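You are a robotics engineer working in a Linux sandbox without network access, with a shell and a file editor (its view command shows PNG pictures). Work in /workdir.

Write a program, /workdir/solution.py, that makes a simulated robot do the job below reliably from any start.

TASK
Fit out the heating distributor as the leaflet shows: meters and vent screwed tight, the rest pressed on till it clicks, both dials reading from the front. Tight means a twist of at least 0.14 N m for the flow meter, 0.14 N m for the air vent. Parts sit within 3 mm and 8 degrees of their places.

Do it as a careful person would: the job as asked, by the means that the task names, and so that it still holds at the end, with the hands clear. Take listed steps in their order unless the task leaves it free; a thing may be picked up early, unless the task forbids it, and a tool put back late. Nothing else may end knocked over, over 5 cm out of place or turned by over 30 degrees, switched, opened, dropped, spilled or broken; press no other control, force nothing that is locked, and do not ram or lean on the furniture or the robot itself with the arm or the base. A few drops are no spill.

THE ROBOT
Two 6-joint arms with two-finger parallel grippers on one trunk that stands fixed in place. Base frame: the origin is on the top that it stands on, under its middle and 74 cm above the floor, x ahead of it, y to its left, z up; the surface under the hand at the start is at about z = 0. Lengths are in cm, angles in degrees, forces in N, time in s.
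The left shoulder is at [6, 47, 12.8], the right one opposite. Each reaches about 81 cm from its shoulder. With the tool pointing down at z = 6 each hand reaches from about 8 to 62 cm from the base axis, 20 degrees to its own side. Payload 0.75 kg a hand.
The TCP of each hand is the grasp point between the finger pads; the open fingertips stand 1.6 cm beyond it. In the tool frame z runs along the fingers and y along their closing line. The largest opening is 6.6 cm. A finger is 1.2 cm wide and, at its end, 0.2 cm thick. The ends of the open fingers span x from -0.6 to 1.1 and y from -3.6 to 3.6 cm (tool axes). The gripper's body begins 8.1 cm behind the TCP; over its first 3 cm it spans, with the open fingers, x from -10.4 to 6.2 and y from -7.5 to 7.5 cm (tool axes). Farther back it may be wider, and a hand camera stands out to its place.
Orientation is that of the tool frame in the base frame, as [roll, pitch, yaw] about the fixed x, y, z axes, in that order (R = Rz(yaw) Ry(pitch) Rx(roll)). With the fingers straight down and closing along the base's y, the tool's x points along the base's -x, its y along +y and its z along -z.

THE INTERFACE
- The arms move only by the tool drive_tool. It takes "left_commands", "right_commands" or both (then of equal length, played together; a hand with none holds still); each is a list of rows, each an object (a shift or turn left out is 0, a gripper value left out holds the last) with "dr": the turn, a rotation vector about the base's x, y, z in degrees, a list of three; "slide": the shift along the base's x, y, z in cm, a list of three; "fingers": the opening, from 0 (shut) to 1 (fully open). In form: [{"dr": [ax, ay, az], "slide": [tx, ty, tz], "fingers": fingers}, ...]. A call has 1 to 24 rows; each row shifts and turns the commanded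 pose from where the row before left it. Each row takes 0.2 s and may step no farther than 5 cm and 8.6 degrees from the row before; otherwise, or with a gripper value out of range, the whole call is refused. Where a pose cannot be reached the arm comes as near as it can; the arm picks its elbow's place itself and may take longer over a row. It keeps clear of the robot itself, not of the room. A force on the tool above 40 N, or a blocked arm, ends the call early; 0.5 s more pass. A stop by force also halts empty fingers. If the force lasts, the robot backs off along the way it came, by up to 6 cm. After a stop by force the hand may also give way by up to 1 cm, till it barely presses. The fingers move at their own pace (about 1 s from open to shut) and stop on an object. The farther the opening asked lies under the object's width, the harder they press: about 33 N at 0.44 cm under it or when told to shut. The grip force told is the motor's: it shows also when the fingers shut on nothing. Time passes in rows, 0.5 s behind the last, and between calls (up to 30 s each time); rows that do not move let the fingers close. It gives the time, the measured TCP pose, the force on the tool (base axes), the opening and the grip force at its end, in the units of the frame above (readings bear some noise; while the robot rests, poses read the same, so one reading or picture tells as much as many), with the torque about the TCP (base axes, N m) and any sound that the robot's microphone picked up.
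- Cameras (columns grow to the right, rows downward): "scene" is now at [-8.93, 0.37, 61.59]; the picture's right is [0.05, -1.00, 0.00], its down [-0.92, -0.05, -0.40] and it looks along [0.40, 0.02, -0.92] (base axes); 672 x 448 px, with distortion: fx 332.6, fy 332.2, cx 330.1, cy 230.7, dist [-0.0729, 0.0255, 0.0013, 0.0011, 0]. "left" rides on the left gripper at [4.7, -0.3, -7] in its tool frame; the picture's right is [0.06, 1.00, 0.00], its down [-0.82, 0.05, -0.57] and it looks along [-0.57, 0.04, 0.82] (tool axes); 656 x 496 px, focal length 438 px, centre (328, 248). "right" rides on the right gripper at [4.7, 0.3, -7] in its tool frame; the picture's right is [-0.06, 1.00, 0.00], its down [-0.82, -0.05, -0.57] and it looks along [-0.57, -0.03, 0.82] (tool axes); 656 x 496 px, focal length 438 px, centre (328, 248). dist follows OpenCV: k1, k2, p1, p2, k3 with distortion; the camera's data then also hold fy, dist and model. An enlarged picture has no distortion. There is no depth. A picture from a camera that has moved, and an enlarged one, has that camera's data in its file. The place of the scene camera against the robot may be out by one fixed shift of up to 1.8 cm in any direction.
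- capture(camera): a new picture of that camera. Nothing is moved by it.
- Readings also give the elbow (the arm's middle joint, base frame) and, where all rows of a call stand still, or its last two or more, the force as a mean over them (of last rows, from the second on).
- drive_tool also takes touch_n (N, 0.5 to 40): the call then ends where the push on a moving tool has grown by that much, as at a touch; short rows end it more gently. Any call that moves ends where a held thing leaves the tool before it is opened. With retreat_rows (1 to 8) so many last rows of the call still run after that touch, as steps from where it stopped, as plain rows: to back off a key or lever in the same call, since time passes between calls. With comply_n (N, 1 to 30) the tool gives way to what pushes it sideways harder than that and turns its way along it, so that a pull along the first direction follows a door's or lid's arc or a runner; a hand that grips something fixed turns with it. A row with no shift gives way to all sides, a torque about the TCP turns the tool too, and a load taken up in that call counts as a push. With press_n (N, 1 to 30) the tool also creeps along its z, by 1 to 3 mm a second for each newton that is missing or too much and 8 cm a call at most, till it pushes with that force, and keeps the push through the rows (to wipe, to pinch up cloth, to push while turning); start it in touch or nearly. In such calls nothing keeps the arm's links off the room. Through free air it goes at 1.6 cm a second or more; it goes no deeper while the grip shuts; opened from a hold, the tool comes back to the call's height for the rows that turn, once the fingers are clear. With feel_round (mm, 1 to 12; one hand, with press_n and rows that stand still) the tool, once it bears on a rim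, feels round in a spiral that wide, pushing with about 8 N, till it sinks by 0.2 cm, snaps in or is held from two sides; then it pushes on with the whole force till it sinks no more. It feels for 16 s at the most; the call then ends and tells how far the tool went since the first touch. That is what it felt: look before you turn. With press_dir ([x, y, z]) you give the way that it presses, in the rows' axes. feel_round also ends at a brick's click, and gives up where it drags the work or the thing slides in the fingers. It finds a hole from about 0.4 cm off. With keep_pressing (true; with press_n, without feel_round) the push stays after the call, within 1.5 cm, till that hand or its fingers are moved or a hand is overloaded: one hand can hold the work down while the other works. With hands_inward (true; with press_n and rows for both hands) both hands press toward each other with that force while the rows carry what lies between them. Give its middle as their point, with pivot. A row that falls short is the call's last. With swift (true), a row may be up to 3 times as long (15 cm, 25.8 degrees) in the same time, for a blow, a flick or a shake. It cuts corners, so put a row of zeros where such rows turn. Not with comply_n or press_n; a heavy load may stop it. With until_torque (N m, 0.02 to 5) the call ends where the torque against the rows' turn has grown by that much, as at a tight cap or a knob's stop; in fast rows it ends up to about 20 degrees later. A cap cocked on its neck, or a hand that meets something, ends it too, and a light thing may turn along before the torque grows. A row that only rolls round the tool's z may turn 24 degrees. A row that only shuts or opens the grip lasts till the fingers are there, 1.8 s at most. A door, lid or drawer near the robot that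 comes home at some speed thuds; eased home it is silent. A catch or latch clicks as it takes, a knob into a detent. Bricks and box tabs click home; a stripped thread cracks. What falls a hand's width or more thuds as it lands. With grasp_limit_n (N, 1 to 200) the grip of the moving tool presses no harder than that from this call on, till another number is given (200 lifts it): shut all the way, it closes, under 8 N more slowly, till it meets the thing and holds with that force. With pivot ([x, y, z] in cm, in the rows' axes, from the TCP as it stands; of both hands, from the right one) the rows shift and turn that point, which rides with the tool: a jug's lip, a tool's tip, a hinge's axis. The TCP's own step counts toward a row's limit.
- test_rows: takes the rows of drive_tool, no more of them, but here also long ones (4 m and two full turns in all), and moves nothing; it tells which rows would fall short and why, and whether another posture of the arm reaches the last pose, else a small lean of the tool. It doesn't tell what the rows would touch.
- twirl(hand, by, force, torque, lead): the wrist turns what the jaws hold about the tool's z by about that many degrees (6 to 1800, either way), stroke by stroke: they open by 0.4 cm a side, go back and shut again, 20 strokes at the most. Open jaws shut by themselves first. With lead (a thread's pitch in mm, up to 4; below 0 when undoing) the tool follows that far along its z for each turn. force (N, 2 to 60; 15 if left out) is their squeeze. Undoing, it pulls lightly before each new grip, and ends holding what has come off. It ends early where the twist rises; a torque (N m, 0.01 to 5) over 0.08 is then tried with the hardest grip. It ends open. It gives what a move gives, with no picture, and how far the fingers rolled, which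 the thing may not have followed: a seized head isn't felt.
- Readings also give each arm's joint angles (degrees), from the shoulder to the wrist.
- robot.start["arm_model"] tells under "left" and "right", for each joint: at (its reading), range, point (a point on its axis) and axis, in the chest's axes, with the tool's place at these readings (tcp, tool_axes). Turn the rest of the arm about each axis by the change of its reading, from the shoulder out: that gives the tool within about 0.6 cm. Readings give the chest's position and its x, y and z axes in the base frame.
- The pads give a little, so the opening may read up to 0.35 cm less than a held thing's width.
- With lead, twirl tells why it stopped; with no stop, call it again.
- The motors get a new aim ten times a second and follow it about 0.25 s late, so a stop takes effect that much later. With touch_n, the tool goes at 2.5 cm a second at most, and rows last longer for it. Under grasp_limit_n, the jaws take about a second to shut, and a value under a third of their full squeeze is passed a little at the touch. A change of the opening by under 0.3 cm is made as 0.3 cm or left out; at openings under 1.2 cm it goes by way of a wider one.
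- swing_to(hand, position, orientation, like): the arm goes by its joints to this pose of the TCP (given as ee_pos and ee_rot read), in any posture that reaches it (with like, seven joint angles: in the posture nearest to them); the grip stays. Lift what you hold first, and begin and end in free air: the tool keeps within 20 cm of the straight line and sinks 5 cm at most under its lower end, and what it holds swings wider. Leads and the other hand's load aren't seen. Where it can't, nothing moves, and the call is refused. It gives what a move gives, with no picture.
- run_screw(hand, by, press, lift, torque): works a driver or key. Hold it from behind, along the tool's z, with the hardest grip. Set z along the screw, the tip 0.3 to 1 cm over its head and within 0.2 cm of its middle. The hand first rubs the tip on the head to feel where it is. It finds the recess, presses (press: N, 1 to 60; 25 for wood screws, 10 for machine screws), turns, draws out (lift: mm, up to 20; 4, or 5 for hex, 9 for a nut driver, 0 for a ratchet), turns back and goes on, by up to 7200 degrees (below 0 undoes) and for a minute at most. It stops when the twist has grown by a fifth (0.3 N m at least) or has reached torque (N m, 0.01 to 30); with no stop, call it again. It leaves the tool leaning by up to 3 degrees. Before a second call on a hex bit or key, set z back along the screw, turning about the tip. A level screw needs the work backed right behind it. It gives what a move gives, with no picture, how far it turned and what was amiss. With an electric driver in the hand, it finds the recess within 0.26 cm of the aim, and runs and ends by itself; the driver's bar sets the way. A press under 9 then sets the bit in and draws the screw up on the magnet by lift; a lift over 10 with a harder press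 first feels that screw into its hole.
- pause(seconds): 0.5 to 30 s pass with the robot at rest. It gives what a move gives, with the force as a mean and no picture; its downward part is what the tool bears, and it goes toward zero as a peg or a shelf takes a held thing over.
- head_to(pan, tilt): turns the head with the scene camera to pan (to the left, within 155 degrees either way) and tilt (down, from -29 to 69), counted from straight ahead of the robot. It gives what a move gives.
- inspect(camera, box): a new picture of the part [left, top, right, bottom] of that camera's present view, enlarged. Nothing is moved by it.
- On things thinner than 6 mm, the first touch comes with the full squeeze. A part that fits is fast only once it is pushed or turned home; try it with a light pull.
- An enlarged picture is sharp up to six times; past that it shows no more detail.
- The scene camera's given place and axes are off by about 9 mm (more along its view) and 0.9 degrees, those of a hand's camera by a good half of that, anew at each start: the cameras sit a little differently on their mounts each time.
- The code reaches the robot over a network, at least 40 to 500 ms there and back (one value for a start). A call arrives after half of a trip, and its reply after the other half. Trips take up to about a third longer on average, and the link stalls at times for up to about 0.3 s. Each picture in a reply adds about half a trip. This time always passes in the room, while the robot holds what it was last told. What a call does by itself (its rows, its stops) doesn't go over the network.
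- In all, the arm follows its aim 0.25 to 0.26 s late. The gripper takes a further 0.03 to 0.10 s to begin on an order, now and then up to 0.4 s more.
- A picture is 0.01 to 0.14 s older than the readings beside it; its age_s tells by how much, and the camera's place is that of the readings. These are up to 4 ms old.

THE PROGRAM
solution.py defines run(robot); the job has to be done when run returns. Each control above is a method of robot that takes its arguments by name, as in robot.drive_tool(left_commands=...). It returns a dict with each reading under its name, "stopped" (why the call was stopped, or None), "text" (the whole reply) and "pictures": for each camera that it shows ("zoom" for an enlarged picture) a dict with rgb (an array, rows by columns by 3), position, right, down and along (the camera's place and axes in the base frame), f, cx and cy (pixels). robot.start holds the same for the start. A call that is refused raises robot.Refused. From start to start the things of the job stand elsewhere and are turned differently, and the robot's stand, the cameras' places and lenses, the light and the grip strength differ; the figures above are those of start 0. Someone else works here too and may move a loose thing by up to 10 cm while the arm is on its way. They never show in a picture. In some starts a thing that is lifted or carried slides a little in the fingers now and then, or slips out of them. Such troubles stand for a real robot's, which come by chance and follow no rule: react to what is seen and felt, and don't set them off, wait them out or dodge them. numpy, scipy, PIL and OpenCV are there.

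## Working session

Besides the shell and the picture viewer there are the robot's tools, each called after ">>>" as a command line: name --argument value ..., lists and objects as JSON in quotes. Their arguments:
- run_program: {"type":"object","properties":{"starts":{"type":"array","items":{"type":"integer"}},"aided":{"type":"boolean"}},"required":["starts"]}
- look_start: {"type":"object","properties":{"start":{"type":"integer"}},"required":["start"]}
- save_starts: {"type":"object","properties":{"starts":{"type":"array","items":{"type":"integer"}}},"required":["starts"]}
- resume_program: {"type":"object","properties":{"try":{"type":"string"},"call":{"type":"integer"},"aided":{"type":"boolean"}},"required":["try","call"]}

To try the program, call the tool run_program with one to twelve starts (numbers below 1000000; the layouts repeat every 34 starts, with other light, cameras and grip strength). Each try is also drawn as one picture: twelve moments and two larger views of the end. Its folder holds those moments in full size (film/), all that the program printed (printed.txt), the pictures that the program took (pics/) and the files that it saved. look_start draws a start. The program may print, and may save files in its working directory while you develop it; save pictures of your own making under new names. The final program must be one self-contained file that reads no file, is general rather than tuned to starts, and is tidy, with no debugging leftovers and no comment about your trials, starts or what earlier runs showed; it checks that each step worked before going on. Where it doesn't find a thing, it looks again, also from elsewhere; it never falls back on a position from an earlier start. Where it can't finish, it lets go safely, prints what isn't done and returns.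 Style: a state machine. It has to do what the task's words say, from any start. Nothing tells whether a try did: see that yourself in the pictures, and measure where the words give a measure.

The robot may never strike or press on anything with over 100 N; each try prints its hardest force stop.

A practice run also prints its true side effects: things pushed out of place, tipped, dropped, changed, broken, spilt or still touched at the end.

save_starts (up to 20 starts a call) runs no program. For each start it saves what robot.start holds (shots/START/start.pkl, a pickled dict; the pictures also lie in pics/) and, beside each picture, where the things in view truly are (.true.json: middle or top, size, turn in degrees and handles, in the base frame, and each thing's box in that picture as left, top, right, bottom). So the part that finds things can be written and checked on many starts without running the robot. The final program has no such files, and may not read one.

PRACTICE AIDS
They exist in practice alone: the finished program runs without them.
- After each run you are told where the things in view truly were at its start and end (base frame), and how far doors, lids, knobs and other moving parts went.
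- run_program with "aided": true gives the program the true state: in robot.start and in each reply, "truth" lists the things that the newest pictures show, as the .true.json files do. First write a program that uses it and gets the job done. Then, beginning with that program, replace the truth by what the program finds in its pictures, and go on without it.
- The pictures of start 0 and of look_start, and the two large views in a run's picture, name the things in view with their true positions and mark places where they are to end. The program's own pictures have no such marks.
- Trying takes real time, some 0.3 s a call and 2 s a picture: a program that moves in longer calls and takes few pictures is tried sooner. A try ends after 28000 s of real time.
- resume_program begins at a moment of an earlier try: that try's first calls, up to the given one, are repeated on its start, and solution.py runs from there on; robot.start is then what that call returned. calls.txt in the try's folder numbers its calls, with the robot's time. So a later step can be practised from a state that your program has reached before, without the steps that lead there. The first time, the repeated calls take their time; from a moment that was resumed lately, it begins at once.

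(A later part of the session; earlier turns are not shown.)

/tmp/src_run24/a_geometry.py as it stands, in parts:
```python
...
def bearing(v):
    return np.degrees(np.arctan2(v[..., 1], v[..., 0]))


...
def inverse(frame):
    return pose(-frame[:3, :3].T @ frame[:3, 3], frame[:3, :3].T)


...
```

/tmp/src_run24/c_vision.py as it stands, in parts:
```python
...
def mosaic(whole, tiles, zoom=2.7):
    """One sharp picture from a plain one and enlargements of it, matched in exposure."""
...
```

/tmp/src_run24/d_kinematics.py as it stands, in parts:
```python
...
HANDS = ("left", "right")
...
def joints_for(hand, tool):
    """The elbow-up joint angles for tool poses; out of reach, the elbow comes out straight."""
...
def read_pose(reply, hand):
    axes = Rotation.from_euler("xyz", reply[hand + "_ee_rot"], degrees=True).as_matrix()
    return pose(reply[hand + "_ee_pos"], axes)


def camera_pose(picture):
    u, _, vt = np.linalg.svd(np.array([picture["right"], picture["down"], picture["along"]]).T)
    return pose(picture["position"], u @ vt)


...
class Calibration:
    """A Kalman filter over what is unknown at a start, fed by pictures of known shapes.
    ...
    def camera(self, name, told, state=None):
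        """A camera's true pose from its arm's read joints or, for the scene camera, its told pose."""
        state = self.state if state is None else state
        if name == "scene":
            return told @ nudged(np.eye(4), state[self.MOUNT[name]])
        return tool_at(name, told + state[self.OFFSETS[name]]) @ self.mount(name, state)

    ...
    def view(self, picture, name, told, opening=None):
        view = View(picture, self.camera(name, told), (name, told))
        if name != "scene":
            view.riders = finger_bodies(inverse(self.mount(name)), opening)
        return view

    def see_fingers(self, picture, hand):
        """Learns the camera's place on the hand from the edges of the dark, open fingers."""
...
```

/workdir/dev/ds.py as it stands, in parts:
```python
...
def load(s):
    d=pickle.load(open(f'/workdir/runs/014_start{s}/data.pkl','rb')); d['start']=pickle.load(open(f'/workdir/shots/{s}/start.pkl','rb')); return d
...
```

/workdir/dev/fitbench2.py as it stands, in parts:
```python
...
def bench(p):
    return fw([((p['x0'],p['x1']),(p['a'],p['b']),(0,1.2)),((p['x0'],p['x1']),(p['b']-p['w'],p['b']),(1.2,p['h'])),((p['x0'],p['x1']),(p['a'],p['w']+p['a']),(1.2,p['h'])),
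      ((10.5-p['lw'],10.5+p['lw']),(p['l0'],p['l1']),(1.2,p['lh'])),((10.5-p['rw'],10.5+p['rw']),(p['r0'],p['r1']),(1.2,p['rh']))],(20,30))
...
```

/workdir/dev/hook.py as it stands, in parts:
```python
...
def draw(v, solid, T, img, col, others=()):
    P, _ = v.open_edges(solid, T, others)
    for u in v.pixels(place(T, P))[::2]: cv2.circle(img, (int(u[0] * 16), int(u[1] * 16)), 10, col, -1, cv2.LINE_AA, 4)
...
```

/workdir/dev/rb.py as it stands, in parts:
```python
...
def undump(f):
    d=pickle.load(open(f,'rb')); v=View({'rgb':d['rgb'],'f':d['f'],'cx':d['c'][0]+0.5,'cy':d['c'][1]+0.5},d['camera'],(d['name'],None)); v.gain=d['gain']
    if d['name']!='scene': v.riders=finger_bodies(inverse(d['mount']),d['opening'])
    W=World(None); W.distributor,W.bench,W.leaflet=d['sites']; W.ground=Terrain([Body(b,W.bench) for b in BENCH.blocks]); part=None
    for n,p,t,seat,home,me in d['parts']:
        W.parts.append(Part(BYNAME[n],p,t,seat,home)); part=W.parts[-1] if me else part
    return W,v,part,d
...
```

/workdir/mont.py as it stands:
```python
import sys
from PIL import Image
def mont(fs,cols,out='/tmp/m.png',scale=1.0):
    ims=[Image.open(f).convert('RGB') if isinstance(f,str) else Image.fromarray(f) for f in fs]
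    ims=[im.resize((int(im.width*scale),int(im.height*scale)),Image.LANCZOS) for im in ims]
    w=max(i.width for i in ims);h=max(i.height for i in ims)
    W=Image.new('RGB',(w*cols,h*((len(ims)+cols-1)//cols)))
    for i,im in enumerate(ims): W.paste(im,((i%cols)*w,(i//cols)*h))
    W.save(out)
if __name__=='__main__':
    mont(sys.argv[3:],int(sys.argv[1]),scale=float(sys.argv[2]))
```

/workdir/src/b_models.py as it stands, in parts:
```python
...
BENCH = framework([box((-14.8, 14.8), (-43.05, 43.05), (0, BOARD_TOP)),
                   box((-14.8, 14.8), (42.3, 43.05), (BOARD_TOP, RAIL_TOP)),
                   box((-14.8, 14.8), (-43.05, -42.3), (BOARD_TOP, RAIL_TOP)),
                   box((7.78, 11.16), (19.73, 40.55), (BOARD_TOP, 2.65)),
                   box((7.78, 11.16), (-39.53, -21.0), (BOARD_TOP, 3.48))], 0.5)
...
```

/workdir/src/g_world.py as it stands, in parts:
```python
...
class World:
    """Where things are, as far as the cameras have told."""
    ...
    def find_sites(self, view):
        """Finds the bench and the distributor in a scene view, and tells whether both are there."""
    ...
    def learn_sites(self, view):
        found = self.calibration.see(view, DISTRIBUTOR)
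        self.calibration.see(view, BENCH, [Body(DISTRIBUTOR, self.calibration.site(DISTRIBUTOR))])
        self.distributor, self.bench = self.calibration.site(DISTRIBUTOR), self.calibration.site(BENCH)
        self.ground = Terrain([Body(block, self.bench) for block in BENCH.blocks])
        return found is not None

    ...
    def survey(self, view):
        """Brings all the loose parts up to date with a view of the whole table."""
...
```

```bash
cd /workdir && W=190 ./L 25 1 857 968 | cut -c1-190 | head -110
```

```text
 hold #857 True sup 0.77 agr 0.63 shr 1.00 n1 moved [-0.01 0.01 0.03] turn 0.3 grip [0.17 -0.01 0.62] w 3.91 
PERCH #857 t1517 cpu77 ('actuator head', 2) right sb2.3 at [28.18 1.53 13.76] tilt 1 cost 4.6 right slant 55 open 5.1 elbow 111
 settle 1 [-0.05 -0.09 -0.16]
 D 0.70 125 [0.17 0.02 0.13 0.09 0.08 0.16]
 hold #860 True sup 0.77 agr 0.61 shr 1.00 n1 moved [0. -0. -0.] turn 0.2 grip [0.17 -0.01 0.62] w 3.91 
 settle 3 [0.06 0. -0.1]
 down #864 [0.06 -0. 0.06] rel [-0.01 0.07 0.29] [0.2 -0.19] F [-1.0, 2.1, 2.8] T [-0.09, -0.13, -0.35] w 3.91/25
 down #865 [0.03 0.01 0.12] rel [-0.02 0.04 0.03] [0.23 -0.2] F [0.1, 1.7, 4.8] T [-0.05, -0.07, -0.22] w 3.91/25
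 hold #866 True sup 0.75 agr 0.59 shr 1.00 n1 moved [-0.01 0. -0.] turn 0.6 grip [0.16 -0.01 0.62] w 3.91 
 spot #869 True sup 0.60 agr 0.81 shr 0.94 n1 moved [-0.05 -0.06 -0.08] 1 tilt 1 seat [0. 0.01 0.06] 
CHOOSE #869 t1530 cpu78 ('actuator head', 2) right sb2.3
PRESS_ON_TOP #869 t1530 cpu78 ('actuator head', 2) right sb2.3 at [28.26 1.59 10.94] tilt 1 cost 0.6 left slant 5 open 5.1 elbow 71
 D 0.66 428 [-0.24 -0.05 -0.17 -0.15 -0.13 0.13]
 spot #873 True sup 0.77 agr 0.98 shr 0.99 n1 moved [0.03 0.09 0.11] 1 tilt 1 seat [-0.05 -0.02 0.17] 
 settle 2 [0.01 -0.01 0.07]
 down #877 [0.02 -0.08 0.4] F [4.1, -5.7, 10.8] T [0.35, 0.23, -0.01] w 2.52/1
 push -12.0 [0.02 -0.06 0.2 0.23 -0.89 -0.4] F [4.0, -14.1, 21.7] T [-0.33, 0.08, 0.09] w 2.57/1
 push -16.0 [0. -0.04 0.2 0.33 -1.06 -0.49] F [4.6, -19.6, 27.6] T [-0.14, 0.23, 0.03] w 2.58/2
 push -20.0 [-0.03 -0.05 0.2 0.52 -1.4 -0.58] F [6.3, -22.7, 32.8] T [-0.19, 0.25, 0.08] w 2.62/2
 push -24.0 [-0.05 -0.07 0.24 0.49 -1.76 -0.68] F [-0.8, 0.7, 3.4] T [-0.26, 0.06, 0.02] w 2.52/0
 spot #884 False sup 0.47 agr 0.64 shr 0.13 n7 moved [0. 0. 0.] 0 tilt 0 seat [0. 0. 0.] 
CHOOSE #884 t1557 cpu78 ('actuator head', 2) left sb3.8
APPROACH #884 t1557 cpu79 ('actuator head', 3) left sb0.0 at [28.07 1.66 10.74] tilt 0 cost 1.0 right slant 5 open 5.1 elbow 61
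 D 0.76 366 [-0.03 -0.16 -0.01 0.09 -0.03 0.1]
 spot #887 True sup 0.74 agr 0.88 shr 1.00 n1 moved [0.01 0.04 0.07] 0 tilt 0 seat [-0.04 0.01 0.07] 
PICK #887 t1568 cpu79 ('actuator head', 3) right sb0.0 at [28.05 1.52 10.79] tilt 0 cost 0.7 right slant 5 open 5.1 elbow 61
 spot #889 True sup 0.68 agr 0.85 shr 1.00 n1 moved [-0.02 -0.06 0.02] 0 tilt 0 seat [0.03 -0.01 0.09] 
DRAW_OFF #889 t1570 cpu79 ('actuator head', 3) right sb0.0
 settle 0 [-0.05 -0.02 0.01]
 shut #892 tool moved [-0.03 0.11 0.12] F [0.7, 0.4, 0.0] T [0.16, 0.05, 0.03] w 3.94/7
 down #893 [-0.08 -0.01 -0.12] F [1.0, -0.8, -9.4] T [0.33, -0.13, 0.0] w 3.94/7
 hold #894 True sup 0.69 agr 0.84 shr 1.00 n1 moved [0.1 -0.03 0.19] turn 0.5 grip [0.33 0.01 0.84] w 3.94 
 shut #895 tool moved [-0.01 0.1 0.22] F [0.9, 2.4, 0.3] T [-0.1, 0.05, 0.03] w 3.89/24
 D 0.60 241 [0.02 0.22 0.1 0.01 0.02 -0.13]
 hold #897 False sup 0.25 agr 0.77 shr 0.92 n8 moved [0. 0. 0.] turn 0.0 grip [0.33 -0. 0.84] w 3.59 
CARRY #897 t1579 cpu80 ('actuator head', 3) right sb0.0
 #898 drive_tool stopped in row 1 (right hand): the held thing left the tool; the commanded pose is now the measured one
MISHAP #898 carry stopped in row 1 (right hand): the held thing left the tool; the commanded pose is now the measured one
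RECOVER #898 t1583 cpu80 ('actuator head', 3) right sb1.0
LOST #900 t1586 cpu80 ('actuator head', 3) right sb1.0
 D 0.62 469 [-0.06 -0.27 -0.06 -0.02 -0.01 0.13]
 survey right [0, 0, 0, 0, 1, 1, 1] missing [0, 0, 0, 0, 0, 0, 0]
CHOOSE #901 t1586 cpu81 ('actuator head', 3) right sb1.7
APPROACH #901 t1586 cpu81 ('actuator head', 3) right sb1.7 at [19.63 -32.66 3.14] tilt 89 cost 4.8 right slant 34 open 5.1 elbow 143
 spot #903 True sup 0.78 agr 0.89 shr 1.00 n2 moved [0.19 -0.04 0.22] 1 tilt 90 
PICK #903 t1592 cpu81 ('actuator head', 3) right sb1.7 at [19.82 -32.69 3.36] tilt 90 cost 4.5 right slant 35 open 5.1 elbow 143
 spot #905 True sup 0.73 agr 0.91 shr 1.00 n1 moved [0.05 -0.09 -0.] 0 tilt 90 
 settle 0 [-0.06 0. -0.04]
 shut #908 tool moved [-0.08 0.12 -0.06] F [1.5, -0.5, 0.5] T [-0.01, 0.32, 0.2] w 3.91/25
 hold #910 True sup 0.74 agr 0.90 shr 1.00 n1 moved [-0.14 -0.01 -0.06] turn 0.7 grip [0.08 -0.01 0.64] w 3.91 
CARRY #910 t1599 cpu81 ('actuator head', 3) right sb1.7
 D 0.69 82 [0.21 0.04 0.05 -0.06 0.03 0.04]
 hold #913 True sup 0.80 agr 0.77 shr 1.00 n1 moved [0.02 0.01 0.12] turn 3.0 grip [0.1 -0. 0.76] w 3.91 
PERCH #913 t1607 cpu82 ('actuator head', 3) right sb1.7 at [28.12 -4.09 13.9] tilt 1 cost 3.9 right slant 58 open 5.1 elbow 111
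 settle 2 [0.02 -0.12 -0.16]
 hold #917 True sup 0.82 agr 0.71 shr 1.00 n1 moved [0. -0. -0.] turn 0.1 grip [0.1 -0. 0.76] w 3.91 
 settle 3 [0.05 -0.02 -0.2]
 down #921 [-0.04 -0.01 -0.04] rel [0.01 -0.05 0.19] [0.04 0.03] F [-1.1, 0.6, 4.2] T [-0.08, -0.04, -0.23] w 3.91/25
 down #922 [-0.06 -0.01 0.05] rel [0.02 -0.05 -0.05] [-0.04 -0.02] F [0.4, -7.2, 3.3] T [0.14, 0.33, 0.24] w 3.91/25
 hold #923 True sup 0.84 agr 0.71 shr 1.00 n1 moved [-0. -0. 0.] turn 0.1 grip [0.1 -0.01 0.76] w 3.91 
 spot #926 True sup 0.64 agr 0.94 shr 0.94 n1 moved [-0.09 -0.03 -0.02] 1 tilt 1 seat [0.01 -0.09 0.06] 
CHOOSE #926 t1622 cpu83 ('actuator head', 3) right sb1.7
PRESS_ON_TOP #926 t1622 cpu83 ('actuator head', 3) right sb1.7 at [27.98 -3.98 10.81] tilt 1 cost 0.4 right slant 0 open 5.1 elbow 73
 spot #928 True sup 0.77 agr 0.91 shr 1.00 n1 moved [0.09 0.05 0.] 1 tilt 0 seat [-0.02 -0.04 0.06] 
 settle 3 [-0.01 -0.17 0.22]
 down #933 [-0.02 0.03 0.4] F [7.9, 18.8, 5.4] T [-0.34, -0.01, -0.03] w 2.52/0
 push -12.0 [0.01 0.01 0.16 1.02 -0.56 -0.11] F [3.2, 9.5, 20.9] T [0.12, -0.27, -0.02] w 2.52/0
 push -16.0 [0.02 -0. 0.16 1. -0.46 -0.01] F [2.9, 7.1, 23.2] T [0.15, -0.37, -0.03] w 2.52/0
 push -20.0 [0.03 -0.01 0.15 1.07 -0.34 -0.] F [-1.0, -0.9, 21.9] T [0.3, -0.61, -0.04] w 2.52/0
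 push -24.0 [0.03 -0.01 0.15 1.07 -0.34 -0.] F [4.8, 11.0, 32.2] T [-0.26, -0.21, 0.03] w 2.52/0
 spot #940 True sup 0.78 agr 0.91 shr 1.00 n1 moved [-0.03 0.01 0.05] 0 tilt 0 seat [-0.01 -0.02 0.05] 
CHOOSE #940 t1643 cpu83 ('actuator head', 3) right sb3.2
APPROACH #940 t1643 cpu83 ('actuator head', 3) right sb3.2 at [27.96 -3.94 10.8] tilt 0 cost 0.5 right slant 0 open 5.1 elbow 74
 spot #942 True sup 0.77 agr 0.87 shr 1.00 n1 moved [-0.03 -0.04 -0.04] 0 tilt 0 seat [0.03 -0.05 0.01] 
PICK #942 t1646 cpu83 ('actuator head', 3) right sb3.2 at [27.94 -3.93 10.8] tilt 0 cost 0.2 right slant 0 open 5.1 elbow 73
 spot #944 True sup 0.73 agr 0.85 shr 1.00 n1 moved [-0.02 0.01 0.03] 0 tilt 0 seat [0.02 -0.06 0.05] 
DRAW_OFF #944 t1649 cpu83 ('actuator head', 3) right sb3.2
 settle 0 [0. 0.01 -0.06]
 shut #947 tool moved [0.08 -0.08 -0.31] F [2.2, 4.2, 0.2] T [0.26, -0.12, 0.0] w 3.98/5
 down #948 [-0. -0.02 -0.27] rel [0.09 0.09 0.75] [0.07 -0.06] F [-1.1, -0.4, -9.0] T [0.38, -0.1, -0.03] w 4.05/0
 hold #949 True sup 0.69 agr 0.84 shr 1.00 n1 moved [-0.13 -0. 0.79] turn 0.3 grip [0.06 -0.01 1.51] w 4.05 
MISHAP #949 pick the actuator head sticks on its seat
RECOVER #949 t1655 cpu84 ('actuator head', 3) right sb4.2
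 hold #950 True sup 0.70 agr 0.83 shr 1.00 n1 moved [-0. 0. 0.] turn 0.0 grip [0.06 -0.01 1.51] w 4.05 
 D 0.57 179 [-0.09 -0.05 0.02 -0. -0.02 0.17]
 spot #953 True sup 0.76 agr 0.87 shr 1.00 n1 moved [0.01 -0.01 -0.13] 0 tilt 0 seat [-0.02 0.03 -0.13] 
CHOOSE #953 t1660 cpu84 ('actuator head', 3) right sb5.7
APPROACH #953 t1660 cpu84 ('actuator head', 3) right sb5.7 at [28.03 -4.02 10.63] tilt 0 cost 0.5 right slant 0 open 5.1 elbow 74
 spot #956 True sup 0.74 agr 0.97 shr 1.00 n1 moved [-0.01 0. 0.25] 0 tilt 0 seat [-0.03 0.01 0.11] 
PICK #956 t1668 cpu84 ('actuator head', 3) right sb5.7 at [28.09 -3.96 10.81] tilt 0 cost 0.2 right slant 0 open 5.1 elbow 74
 spot #958 True sup 0.75 agr 0.96 shr 1.00 n1 moved [0. 0.01 0.] 0 tilt 0 seat [-0.04 0.01 0.11] 
DRAW_OFF #958 t1670 cpu85 ('actuator head', 3) right sb5.7
 settle 0 [-0.01 0.04 0.01]
 shut #961 tool moved [-0.05 0. -0.01] F [2.8, 2.4, 0.6] T [0.19, 0.0, 0.0] w 3.94/12
 down #962 [-0. 0.07 -0.03] rel [-0.07 -0.05 1.35] [0.07 0.06] F [-0.2, -0.3, -8.7] T [0.32, -0.18, 0.04] w 3.94/12
 hold #963 True sup 0.74 agr 0.98 shr 1.00 n1 moved [-0.02 -0.03 0.04] turn 0.8 grip [0.22 -0.01 0.68] w 3.94 
 shut #964 tool moved [-0.03 0.07 0.23] F [1.1, 0.3, -1.0] T [-0.13, 0.18, -0.03] w 3.93/24
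 hold #966 True sup 0.73 agr 0.98 shr 1.00 n1 moved [0. -0.02 -0.] turn 0.1 grip [0.22 -0.01 0.67] w 3.93 
CARRY #966 t1680 cpu85 ('actuator head', 3) right sb5.7
 hold #968 True sup 0.73 agr 0.98 shr 1.00 n1 moved [-0. -0. 0.] turn 0.0 grip [0.22 -0.01 0.67] w 3.93 
PERCH #968 t1683 cpu85 ('actuator head', 3) right sb5.7 at [27.85 -4.09 13.41] tilt 1 cost 0.6 right slant 1 open 5.1 elbow 73
 settle 1 [-0.01 0.12 0.15]
```

```bash
cd /workdir && ./S 25 49 | grep -n "collar', 0" | cut -c1-170 | head -40;  W=190 ./L 25 49 | grep -A12 -m2 "^MAKE_ROOM"
```

```text
52:APPROACH #558 t931 ('lock collar', 0) left sb0.0 at [45.39 30.35 4.43] tilt 46 cost 5.7 left slant 36 elbow 59
54:LOST #560 t936 ('lock collar', 0) left sb0.0
57:SEARCH #570 t941 ('lock collar', 0) left sb0.7
59:APPROACH #578 t947 ('lock collar', 0) left sb0.7 at [45.37 29.03 4.34] tilt 46 cost 5.8 left slant 36 elbow 59
61:LOST #580 t956 ('lock collar', 0) left sb0.7
63:SEARCH #590 t961 ('lock collar', 0) left sb1.4
66:APPROACH #602 t976 ('lock collar', 0) left sb1.4 at [47.73 30.86 2.89] tilt 36 cost 5.1 left slant 26 elbow 61
68:LOST #604 t978 ('lock collar', 0) left sb1.4
70:SEARCH #614 t983 ('lock collar', 0) left sb2.1
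73:APPROACH #626 t998 ('lock collar', 0) left sb2.1 at [47.8 30.79 2.56] tilt 36 cost 6.4 left slant 12 elbow 91
75:RECOVER #628 t1001 ('lock collar', 0) left sb3.1
76:MAKE_ROOM #630 t1003 ('lock collar', 0) left sb3.1
77:MAKE_ROOM #632 t1006 ('lock collar', 0) left sb5.1
78:MAKE_ROOM #634 t1010 ('lock collar', 0) left sb7.1
79:MAKE_ROOM #636 t1012 ('lock collar', 0) left sb9.1
80:APPROACH #638 t1015 ('lock collar', 0) left sb11.1 at [48.03 30.97 2.17] tilt 37 cost 7.0 left slant 21 elbow 73
82:RECOVER #640 t1018 ('lock collar', 0) left sb12.1
84:MAKE_ROOM #651 t1025 ('lock collar', 0) left sb12.1
MAKE_ROOM #630 t1003 cpu90 ('lock collar', 0) left sb3.1
 spot #632 True sup 0.80 agr 0.99 shr 0.71 n2 moved [0.03 -0.06 -0.14] 0 tilt 36 TRUE [0.23 0.08 -0.09] tilt 34 yaw 21.0 z [-0.2, 3.1]
CHOOSE #632 t1006 cpu90 ('lock collar', 0) left sb5.1
MAKE_ROOM #632 t1006 cpu90 ('lock collar', 0) left sb5.1
 spot #634 True sup 0.79 agr 1.00 shr 0.58 n2 moved [0.06 0.01 -0.12] 1 tilt 35 TRUE [0.17 0.07 0.03] tilt 34 yaw 21.0 z [-0.2, 3.1]
CHOOSE #634 t1010 cpu90 ('lock collar', 0) left sb7.1
MAKE_ROOM #634 t1010 cpu91 ('lock collar', 0) left sb7.1
 spot #636 True sup 0.77 agr 1.00 shr 0.47 n2 moved [0.03 -0.02 -0.14] 0 tilt 35 TRUE [0.14 0.08 0.17] tilt 34 yaw 21.0 z [-0.2, 3.1]
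CHOOSE #636 t1012 cpu91 ('lock collar', 0) left sb9.1
MAKE_ROOM #636 t1012 cpu91 ('lock collar', 0) left sb9.1
 spot #638 True sup 0.79 agr 0.99 shr 0.50 n2 moved [-0.15 0.19 0.85] 3 tilt 37 TRUE [0.29 -0.11 -0.67] tilt 34 yaw 21.0 z [-0.2, 3.1]
CHOOSE #638 t1015 cpu91 ('lock collar', 0) left sb11.1
APPROACH #638 t1015 cpu91 ('lock collar', 0) left sb11.1 at [48.03 30.97 2.17] tilt 37 cost 7.0 left slant 21 open 4.5 elbow 73
 spot #640 True sup 0.73 agr 0.98 shr 0.87 n1 moved [0.14 -0.17 -0.42] 1 tilt 35 TRUE [0.15 0.05 -0.25] tilt 34 yaw 21.0 z [-0.2, 3.1]
MISHAP #640 approach no way to take hold of this lock collar
RECOVER #640 t1018 cpu92 ('lock collar', 0) left sb12.1
```

```bash
cd /workdir && W=190 ./L 25 49 558 632 | cut -c1-170 | head -60; cd runs/025_start49 && ls v05[5-9]* v06[0-4]* | tr '\n' ' '; python3 ../../mont.py 3 0.75 v0560.jpg v0580.jpg v0604.jpg v0628.jpg v0632.jpg v0640.jpg
```

```text
 spot #558 True sup 0.90 agr 0.96 shr 0.71 n1 moved [0.02 -0.01 -0.24] 2 tilt 2 seat [-0.01 -0.02 -0.24] TRUE [0.02 0.11 0.27] tilt 0 yaw -9.0 z [9.0, 10.3]
CHOOSE #558 t931 cpu63 ('lock collar', 1) left sb0.0
APPROACH #558 t931 cpu63 ('lock collar', 0) left sb0.0 at [45.39 30.35 4.43] tilt 46 cost 5.7 left slant 36 open 4.5 elbow 59
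 spot #560 False sup 0.17 agr 0.32 shr 0.56 n1 moved [0. 0. 0.] 0 tilt 46 
LOST #560 t936 cpu63 ('lock collar', 0) left sb0.0
 survey left [0, 0, 0, 4, 4, 1, 1] missing [0, 0, 1, 0, 0, 0, 0]
 survey scene [0, 0, 0, 4, 4, 1, 1] missing [0, 0, 1, 0, 0, 0, 0]
CHOOSE #570 t941 cpu68 ('lock collar', 0) left sb0.7
SEARCH #570 t941 cpu68 ('lock collar', 0) left sb0.7
 survey scene [0, 0, 1, 4, 4, 1, 1] missing [0, 0, 0, 0, 0, 0, 0]
CHOOSE #578 t947 cpu71 ('lock collar', 0) left sb0.7
APPROACH #578 t947 cpu72 ('lock collar', 0) left sb0.7 at [45.37 29.03 4.34] tilt 46 cost 5.8 left slant 36 open 4.5 elbow 59
 spot #580 False sup 0.14 agr 0.07 shr 0.66 n1 moved [0. 0. 0.] 0 tilt 46 
LOST #580 t956 cpu72 ('lock collar', 0) left sb0.7
 survey scene [0, 0, 0, 4, 4, 1, 1] missing [0, 0, 1, 0, 0, 0, 0]
CHOOSE #590 t961 cpu76 ('lock collar', 0) left sb1.4
SEARCH #590 t961 cpu76 ('lock collar', 0) left sb1.4
 survey scene [0, 0, 0, 4, 4, 1, 1] missing [0, 0, 1, 0, 0, 0, 0]
 survey left [0, 0, 1, 4, 4, 1, 1] missing [0, 0, 0, 0, 0, 0, 0]
CHOOSE #602 t976 cpu80 ('lock collar', 0) left sb1.4
APPROACH #602 t976 cpu80 ('lock collar', 0) left sb1.4 at [47.73 30.86 2.89] tilt 36 cost 5.1 left slant 26 open 4.5 elbow 61
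 spot #604 False sup 0.46 agr 0.82 shr 1.00 n1 moved [0. 0. 0.] 0 tilt 36 TRUE [0.59 -0.01 -1.39] tilt 34 yaw 21.0 z [-0.2, 3.1]
LOST #604 t978 cpu80 ('lock collar', 0) left sb1.4
 survey scene [0, 0, 0, 4, 4, 1, 1] missing [0, 0, 1, 0, 0, 0, 0]
CHOOSE #614 t983 cpu85 ('lock collar', 0) left sb2.1
SEARCH #614 t983 cpu85 ('lock collar', 0) left sb2.1
 survey scene [0, 0, 0, 4, 4, 1, 1] missing [0, 0, 1, 0, 0, 0, 0]
 survey left [0, 0, 1, 4, 4, 1, 1] missing [0, 0, 0, 0, 0, 0, 0]
CHOOSE #626 t998 cpu89 ('lock collar', 0) left sb2.1
APPROACH #626 t998 cpu89 ('lock collar', 0) left sb2.1 at [47.8 30.79 2.56] tilt 36 cost 6.4 left slant 12 open 4.5 elbow 91
 spot #628 True sup 0.73 agr 0.99 shr 0.78 n1 moved [0.26 0.04 -0.83] 2 tilt 36 TRUE [0.26 0.02 -0.23] tilt 34 yaw 21.0 z [-0.2, 3.1]
MISHAP #628 approach no way to take hold of this lock collar
RECOVER #628 t1001 cpu89 ('lock collar', 0) left sb3.1
CHOOSE #630 t1003 cpu89 ('lock collar', 0) left sb3.1
MAKE_ROOM #630 t1003 cpu90 ('lock collar', 0) left sb3.1
 spot #632 True sup 0.80 agr 0.99 shr 0.71 n2 moved [0.03 -0.06 -0.14] 0 tilt 36 TRUE [0.23 0.08 -0.09] tilt 34 yaw 21.0 z [-0.2, 3.1]
CHOOSE #632 t1006 cpu90 ('lock collar', 0) left sb5.1
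MAKE_ROOM #632 t1006 cpu90 ('lock collar', 0) left sb5.1
v0555.jpg v0558.jpg v0560.jpg v0561.jpg v0570.jpg v0578.jpg v0580.jpg v0590.jpg v0598.jpg v0602.jpg v0604.jpg v0614.jpg v0622.jpg v0626.jpg v0628.jpg v0632.jpg v0634.jpg v0636.jpg v0638.jpg v0640.jpg 
```

View /tmp/m.png

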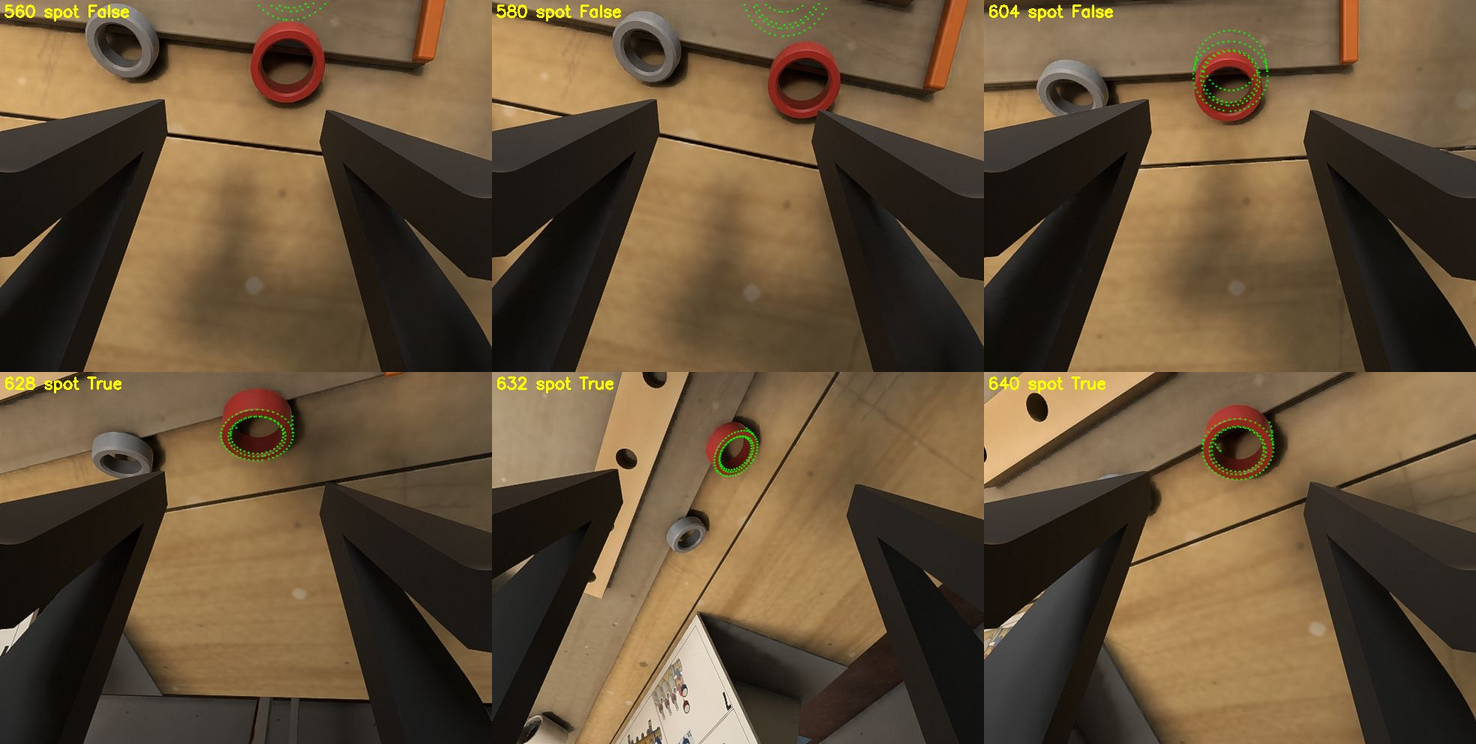

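```bash
cd /workdir && for s in 1 2 3 5 6 7 34 36 37 39 40 49; do echo -n "$s: "; tail -3 runs/025_start$s/log.txt | tr '\n' ' ' | awk '{print $(NF-5),$(NF-4),$(NF-3),$(NF-2),$(NF-1),$NF}'; done;  grep -A1 ^END runs/024_start15/log.txt | tail -1; W=200 ./L 25 49 0 60 | head -20; cd dev; cat > q.py <<'E'
from rb import *
f=sorted(glob.glob('/workdir/runs/025_start49/d*survey.pkl'))[0]; print(f)
W,v,p,d=undump(f); print(W.bench[:3,3],bearing(W.bench[:3,0]),W.leaflet[:3,3])
img=draw(v,BENCH,W.bench,img=np.clip(v.rgb/v.gain,0,255).astype(np.uint8)); cv2.imwrite('/tmp/m.png',img[...,::-1])
E
python3 q.py
```

```text
1: 31.79 5.5 -91.44 32.92 4.7 -1.15]
2: 31.17 -4.05 -89.58 32.2 -4.83 0.25]
3: 31.39 -5.32 -89.91 32.47 -6.14 0.06]
5: 5.64 -91.59 31.48 4.81 -1.3 ]
6: 38.77 -5.84 98.23 32.54 -5.14 -0.31]
7: 33.73 -6.06 -14.18 33.1 -5.09 -0.25]
34: 29.74 5.74 -91.06 30.78 5.05 -1.04]
36: 31.23 -4.08 -89.59 32.27 -4.87 0.23]
37: 31.48 -5.39 -89.95 32.59 -6.15 0.06]
39: 30.44 5.62 -91.42 31.45 4.87 -1.28]
40: 38.78 -5.83 98.53 32.51 -5.11 -0.28]
49: 31.03 -4.63 -91.11 35.65 -5.55 -1.22]
   1.27   2.03  31.08  -4.72 -90.78  32.12  -5.4   -0.91]
GET_BEARINGS #0 t0 cpu0 None left sb0.0
 survey scene [4, 1, 4, 3, 4, 1, 1] missing [0, 0, 0, 1, 0, 0, 0]
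 survey scene [4, 1, 3, 3, 4, 1, 1] missing [0, 0, 1, 1, 0, 0, 0]
CHOOSE #27 t45 cpu14 None right sb0.0
APPROACH #27 t45 cpu17 ('flow meter', 3) right sb0.0 at [42.47 27.43 4.64] tilt 0 cost 5.5 left slant 40 open 3.4 elbow 77
 spot #30 True sup 0.69 agr 0.71 shr 1.00 n2 moved [-0.41 -0.1 0.3] 0 tilt 0 TRUE [0.16 0.11 -0.14] tilt 0 yaw -90.0 z [1.4, 8.2]
PICK #30 t60 cpu18 ('flow meter', 3) left sb0.0 at [42.06 27.33 4.94] tilt 0 cost 5.2 left slant 40 open 3.4 elbow 73
 spot #32 True sup 0.62 agr 0.82 shr 1.00 n1 moved [0.06 0.02 0.] 0 tilt 0 TRUE [0.1 0.1 -0.14] tilt 0 yaw -90.0 z [1.4, 8.2]
 settle 1 [0. -0.04 -0.09]
 shut #36 tool moved [0.02 -0.03 0.] F [9.0, -2.7, -0.4] T [0.1, -0.06, -0.05] w 2.25/33
 hold #38 True sup 0.67 agr 0.80 shr 1.00 n9 moved [0.01 0. 0.03] turn 0.9 grip [0.21 0. 1.05] w 2.25 TRUE [0.12 0.05 -0.09] tilt 1 yaw -89.0 z [4.4, 11.3]
CARRY #38 t67 cpu19 ('flow meter', 3) left sb0.0
 hold #41 True sup 0.65 agr 0.94 shr 1.00 n9 moved [0.01 0.01 -0.] turn 0.5 grip [0.22 0.01 1.04] w 2.25 TRUE [0. 0.04 -0.09] tilt 1 yaw 13.0 z [10.1, 16.9]
PERCH #41 t75 cpu20 ('flow meter', 3) left sb0.0 at [34.79 -14.01 13.59] tilt 1 cost 4.8 left slant 40 open 3.4 elbow 56
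 settle 3 [-0.04 -0.07 0.52]
 hold #46 True sup 0.67 agr 0.94 shr 1.00 n9 moved [0.01 -0. -0.] turn 0.1 grip [0.23 0.01 1.04] w 2.25 TRUE [0.03 0.03 -0.11] tilt 0 yaw 13.0 z [9.2, 16.0]
 settle 1 [-0.03 0.02 0.07]
 down #48 [-0.09 0.1 -0.05] rel [-0.1 -0.09 0.52] [0.06 -0.04] F [3.1, -7.9, 12.5] T [0.45, 0.32, 0.01] w 2.25/33
 down #49 [-0.09 0.09 0.32] rel [-0.09 -0.09 0.52] [-0.06 -0.01] F [-9.9, 21.1, 3.0] T [-0.16, 0.0, -0.07] w 2.25/33
 hold #50 True sup 0.66 agr 0.93 shr 0.97 n9 moved [-0.02 0. 0.01] turn 0.6 grip [0.21 0.01 1.05] w 2.25 TRUE [0.04 0.01 -0.08] tilt 0 yaw 13.0 z [8.3, 15.1]
/workdir/runs/025_start49/d0010_survey.pkl
[30.4 -6.   0. ] 1.5000000000000002 [52.18 -5.96  0.  ]
```

View /tmp/m.png

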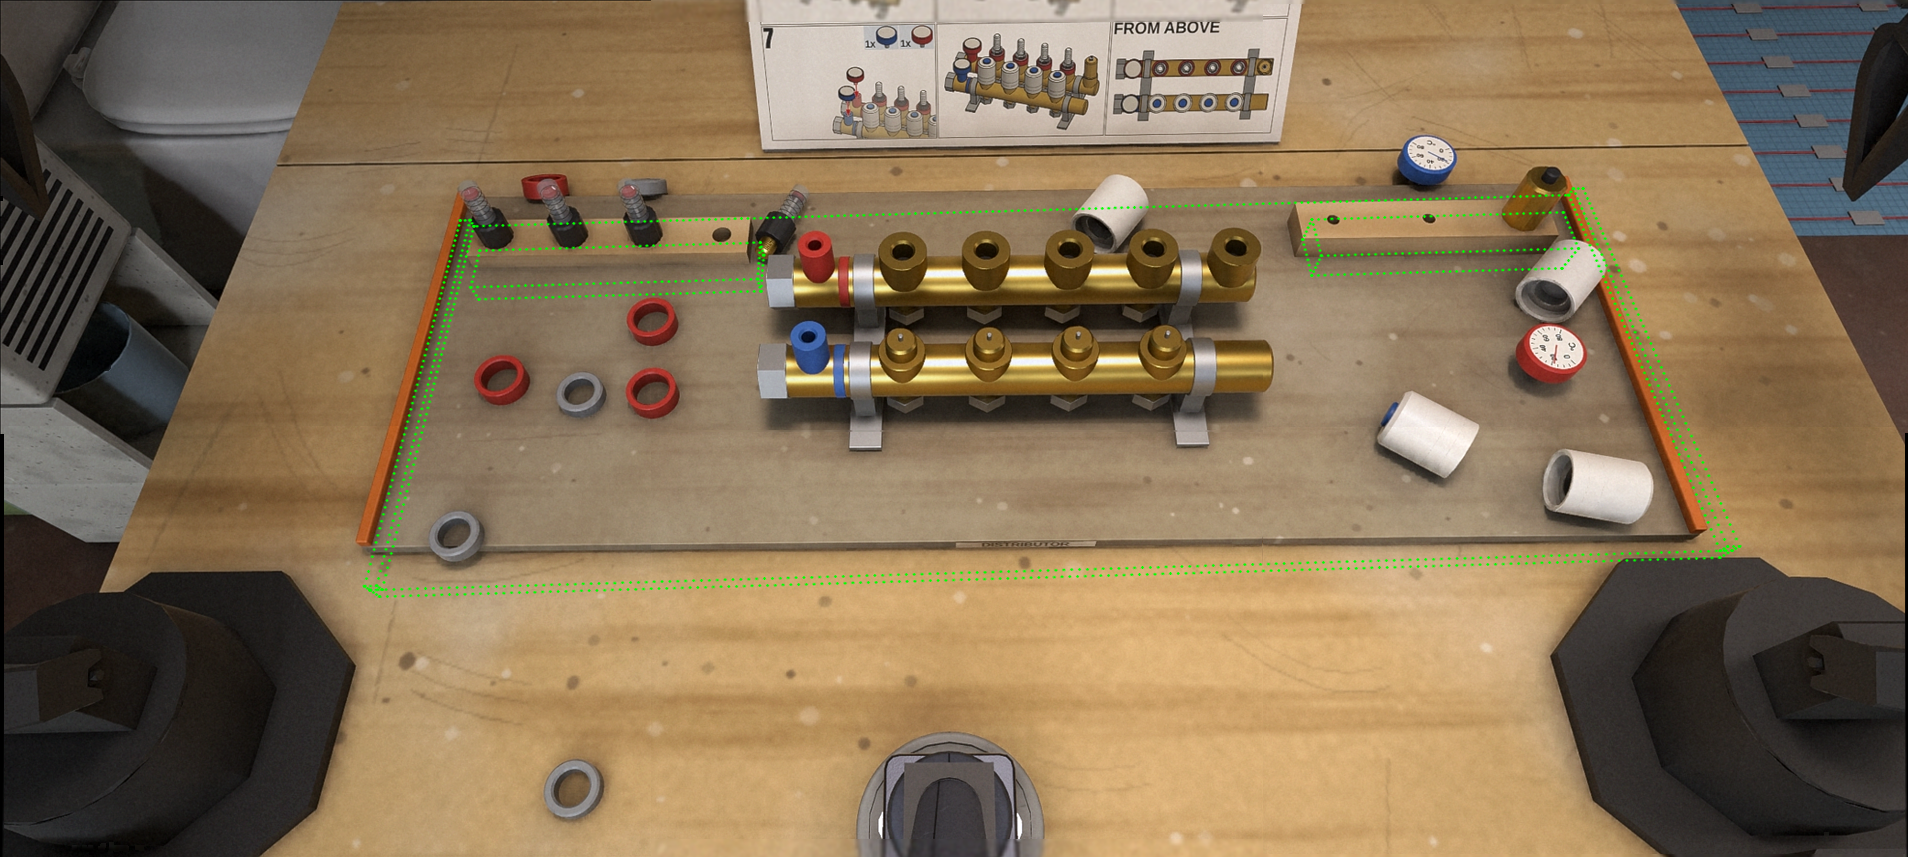

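```bash
cd /workdir/dev && cat ../runs/025_start49/pics/000_left.json | head -50 | tr -d '\n ' ; echo; cat > op.py <<'E'
"""replay of the opening looks"""
from lib import *
from PIL import Image
def pic(p):
    j=json.load(open(p[:-3]+'json')); j['rgb']=np.array(Image.open(p).convert('RGB')); return j
def opening(D):
    pics=sorted([p for p in glob.glob(D+'/pics/*.png') if '/000_' not in p],key=lambda p:int(p.split('/')[-1].split('_')[0]))[:15]
    st={'pictures':{h:pic(D+'/pics/000_%s.png'%h) for h in HANDS}}
    ref=pickle.load(open('/workdir/shots/0/start.pkl','rb'))
    for h in HANDS:
        nom=inverse(read_pose(ref,h))@camera_pose(ref['pictures'][h]); T=camera_pose(st['pictures'][h])@inverse(nom)
        st[h+'_ee_pos']=T[:3,3]; st[h+'_ee_rot']=Rotation.from_matrix(T[:3,:3]).as_euler('xyz',degrees=True)
    cal=Calibration(st)
    for h in HANDS: cal.see_fingers(st['pictures'][h],h)
    whole=pic(pics[0]); scene=cal.view(mosaic(whole,[pic(p) for p in pics[1:7]]),'scene',camera_pose(whole))
    hands=[(p.split('_')[-1][:-4],pic(p)) for p in pics[7:15]]
    return cal,scene,hands
def handview(cal,h,j): return cal.view(j,h,joints_for(h,camera_pose(j)@inverse(cal.nominal[h])),6.6)
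RUNS=sorted(glob.glob('/workdir/runs/02[1-9]_start*'))
def site(T): return np.r_[T[:2,3],bearing(T[:3,0])]
E
cat > q.py <<'E'
from op import *
obs=Calibration.observe
def o2(s,view,solid,*a,**k):
    L=[]; loc=view.locate
    view.locate=lambda *a,**k:(L.append(loc(*a,**k)),L[-1])[1]
    r=obs(s,view,solid,*a,**k); del view.locate
    if solid is BENCH: print('%s%.2f/%d'%('+' if r else '-',L[0].support,L[0].count),end=' ')
    return r
Calibration.observe=o2
for D in RUNS:
    if not D.split('/')[-1][:3] in('024','025'): continue
    cal,scene,hands=opening(D); W=World(cal); print(D.split('/')[-1],end=' ')
    ss=cal.set_site; C={}
    cal.set_site=lambda solid,frame,d:(C.__setitem__(solid,frame),ss(solid,frame,d))
    ok=W.find_sites(scene); b0=site(W.bench)
    for h,j in hands: W.learn_sites(handview(cal,h,j))
    scene.camera=cal.camera(*scene.source); W.learn_sites(scene)
    print(ok,site(C[BENCH])-site(W.bench),b0-site(W.bench),site(W.bench))
E
python3 q.py
```

```text
{"position":[25.16,18.72,35.98],"right":[-0.0598,0.9982,0.0099],"down":[0.8209,0.0434,0.5694],"along":[0.5679,0.0421,-0.822],"f":437.7,"cx":328.0,"cy":248.0,"age_s":0.037}
024_start0 +0.65/1268 +0.67/387 +0.74/85 +0.63/427 +0.77/334 +0.57/460 -0.55/273 -0.50/105 +0.64/358 +0.76/1265 True [ 0.87 -1.72 -0.09] [ 0.06 -0.9   0.09] [30.73  4.92 -1.41]
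024_start1 +0.67/1268 +0.61/332 +0.72/70 -0.53/451 +0.68/355 +0.61/382 +0.69/462 +0.71/77 +0.68/377 +0.67/1268 True [0.16 2.24 1.4 ] [0.89 0.46 1.56] [33.04  4.56 -1.4 ]
024_start10 +0.64/1268 +0.60/432 +0.67/133 -0.52/363 +0.76/477 +0.64/393 +0.63/284 +0.71/54 +0.69/363 +0.68/1268 True [-0.49 -1.82  1.17] [ 0.43 -0.85 -0.07] [32.89 -4.98  0.33]
024_start11 +0.71/1268 +0.62/408 +0.72/88 +0.61/449 +0.78/404 +0.62/393 +0.64/421 -0.65/78 +0.67/336 +0.72/1268 True [ 0.47 -0.27 -1.99] [ 1.6  -0.11 -0.53] [31.93 -4.93  0.49]
024_start12 +0.61/1229 +0.57/286 +0.60/110 -0.52/437 +0.66/397 +0.66/273 +0.69/368 -0.78/33 +0.73/318 +0.70/1227 True [0.82 2.86 0.15] [1.09 1.04 0.82] [32.38 -5.26 -0.15]
024_start13 +0.62/1268 +0.56/431 +0.69/113 -0.43/262 +0.70/392 +0.68/378 +0.68/366 +0.75/68 +0.71/328 +0.73/1268 True [-3.44 -1.15  1.44] [-1.74 -0.01  0.38] [33.04 -4.85  0.06]
024_start14 +0.66/1268 +0.60/410 +0.74/104 -0.54/437 +0.83/396 +0.66/397 -0.52/324 -0.56/99 +0.67/312 +0.79/1268 True [-3.17 -0.64 -2.21] [-0.77  0.62 -1.49] [32.77 -4.96  0.71]
024_start15 +0.72/1268 +0.62/447 +0.67/120 -0.48/333 +0.76/409 +0.72/407 +0.63/326 -0.63/77 +0.68/342 +0.72/1268 True [-2.19  2.19  4.05] [0.97 1.69 2.52] [31.79 -5.39 -1.05]
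024_start16 +0.78/1268 +0.60/444 +0.70/115 -0.51/334 +0.64/360 +0.65/397 +0.62/373 +0.74/73 +0.74/338 +0.78/1268 True [1.36 0.44 0.68] [1.21 0.24 0.4 ] [32.24 -5.24 -0.68]
024_start4 +0.59/1243 +0.70/289 +0.72/101 +0.61/427 +0.70/370 -0.54/374 -0.54/339 -0.62/52 +0.62/387 +0.73/1245 True [-0.53  0.65 -1.55] [ 1.01  0.18 -0.85] [32.53  4.95  0.05]
024_start8 +0.68/1268 +0.65/421 +0.79/117 -0.50/330 +0.75/373 +0.65/413 -0.55/290 +0.71/73 +0.74/331 +0.79/1268 True [-1.44  0.44  0.24] [ 0.97 -1.47  0.12] [31.84 -5.24 -0.24]
024_start9 +0.69/1268 +0.62/369 +0.64/101 +0.55/441 +0.72/412 +0.61/392 +0.63/412 -0.56/72 +0.66/317 +0.69/1268 True [ 1.93  1.03 -1.46] [ 1.55  0.96 -0.18] [32.47 -5.03 -0.04]
025_start1 +0.68/1268 +0.60/333 +0.71/69 -0.52/445 +0.68/350 +0.60/382 +0.68/463 +0.71/76 +0.67/378 +0.68/1268 True [0.16 2.23 1.36] [0.91 0.45 1.57] [33.04  4.57 -1.36]
025_start2 +0.73/1268 +0.62/422 +0.72/85 -0.51/374 +0.77/405 +0.73/396 +0.66/308 -0.61/76 +0.73/328 +0.73/1268 True [-0.42  2.62 -0.08] [-0.55  1.87  0.11] [32.02 -5.02  0.08]
025_start3 +0.74/1268 +0.57/422 +0.67/99 -0.54/423 +0.65/369 +0.68/415 +0.62/311 +0.72/69 +0.73/318 +0.74/1268 True [ 0.56  0.16 -1.37] [1.29 0.22 0.23] [32.24 -6.16 -0.13]
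025_start34 +0.60/1262 +0.64/431 +0.67/71 +0.58/432 +0.73/319 +0.65/448 +0.64/322 +0.59/103 +0.64/363 +0.70/1262 True [-3.5   1.95 -0.11] [-0.32  2.2   0.51] [30.7   4.85 -1.39]
025_start36 +0.68/1268 +0.56/415 +0.73/113 -0.54/325 +0.74/376 +0.73/390 +0.64/307 -0.60/73 +0.73/335 +0.68/1268 True [ 0.22 -2.38 -0.22] [ 0.64 -1.07 -0.55] [32.18 -4.82  0.22]
025_start37 +0.70/1268 +0.57/416 +0.75/106 -0.53/387 +0.76/511 +0.74/417 +0.71/308 +0.75/92 +0.72/356 +0.70/1268 True [-0.77  2.23  0.08] [-0.11  1.37  0.03] [32.37 -6.23 -0.08]
025_start39 +0.72/1262 +0.59/311 +0.64/115 -0.49/471 +0.62/368 +0.72/420 +0.68/354 +0.74/95 +0.74/369 +0.72/1262 True [1.79 0.05 0.11] [2.1  0.19 0.45] [31.41  4.75 -1.61]
025_start40 +0.73/1208 +0.70/268 +0.70/46 +0.64/435 +0.73/401 -0.63/93 +0.77/222 -0.76/28 +0.69/309 +0.73/1208 True [ 0.06 -2.99  0.25] [ 0.11 -1.97  0.54] [32.34 -5.01 -0.25]
025_start49 -0.54/1268 +0.64/412 +0.68/87 -0.53/401 +0.74/422 +0.69/434 +0.58/310 +0.71/88 +0.72/347 +0.74/1268 True [-1.41 -0.58  2.6 ] [-1.41 -0.58  2.6 ] [31.81 -5.42 -1.1 ]
025_start5 +0.67/1262 +0.66/378 +0.81/79 +0.60/469 +0.78/338 +0.74/426 +0.68/329 +0.72/101 +0.75/385 +0.80/1264 True [1.89 1.58 0.02] [ 1.36 -0.04  0.84] [31.31  4.82 -1.52]
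025_start6 +0.79/1207 +0.74/251 +0.68/101 +0.62/441 +0.71/346 +0.57/115 +0.66/224 -0.65/21 +0.74/300 +0.79/1207 True [0.45 0.36 0.3 ] [-0.05  0.09 -0.08] [32.35 -5.16 -0.3 ]
025_start7 +0.81/1246 +0.66/359 +0.76/91 +0.60/316 +0.76/414 +0.68/301 +0.66/272 +0.66/80 +0.76/320 +0.81/1246 True [-0.69 -1.    0.14] [-0.57 -0.96 -0.04] [33.09 -5.   -0.14]
```

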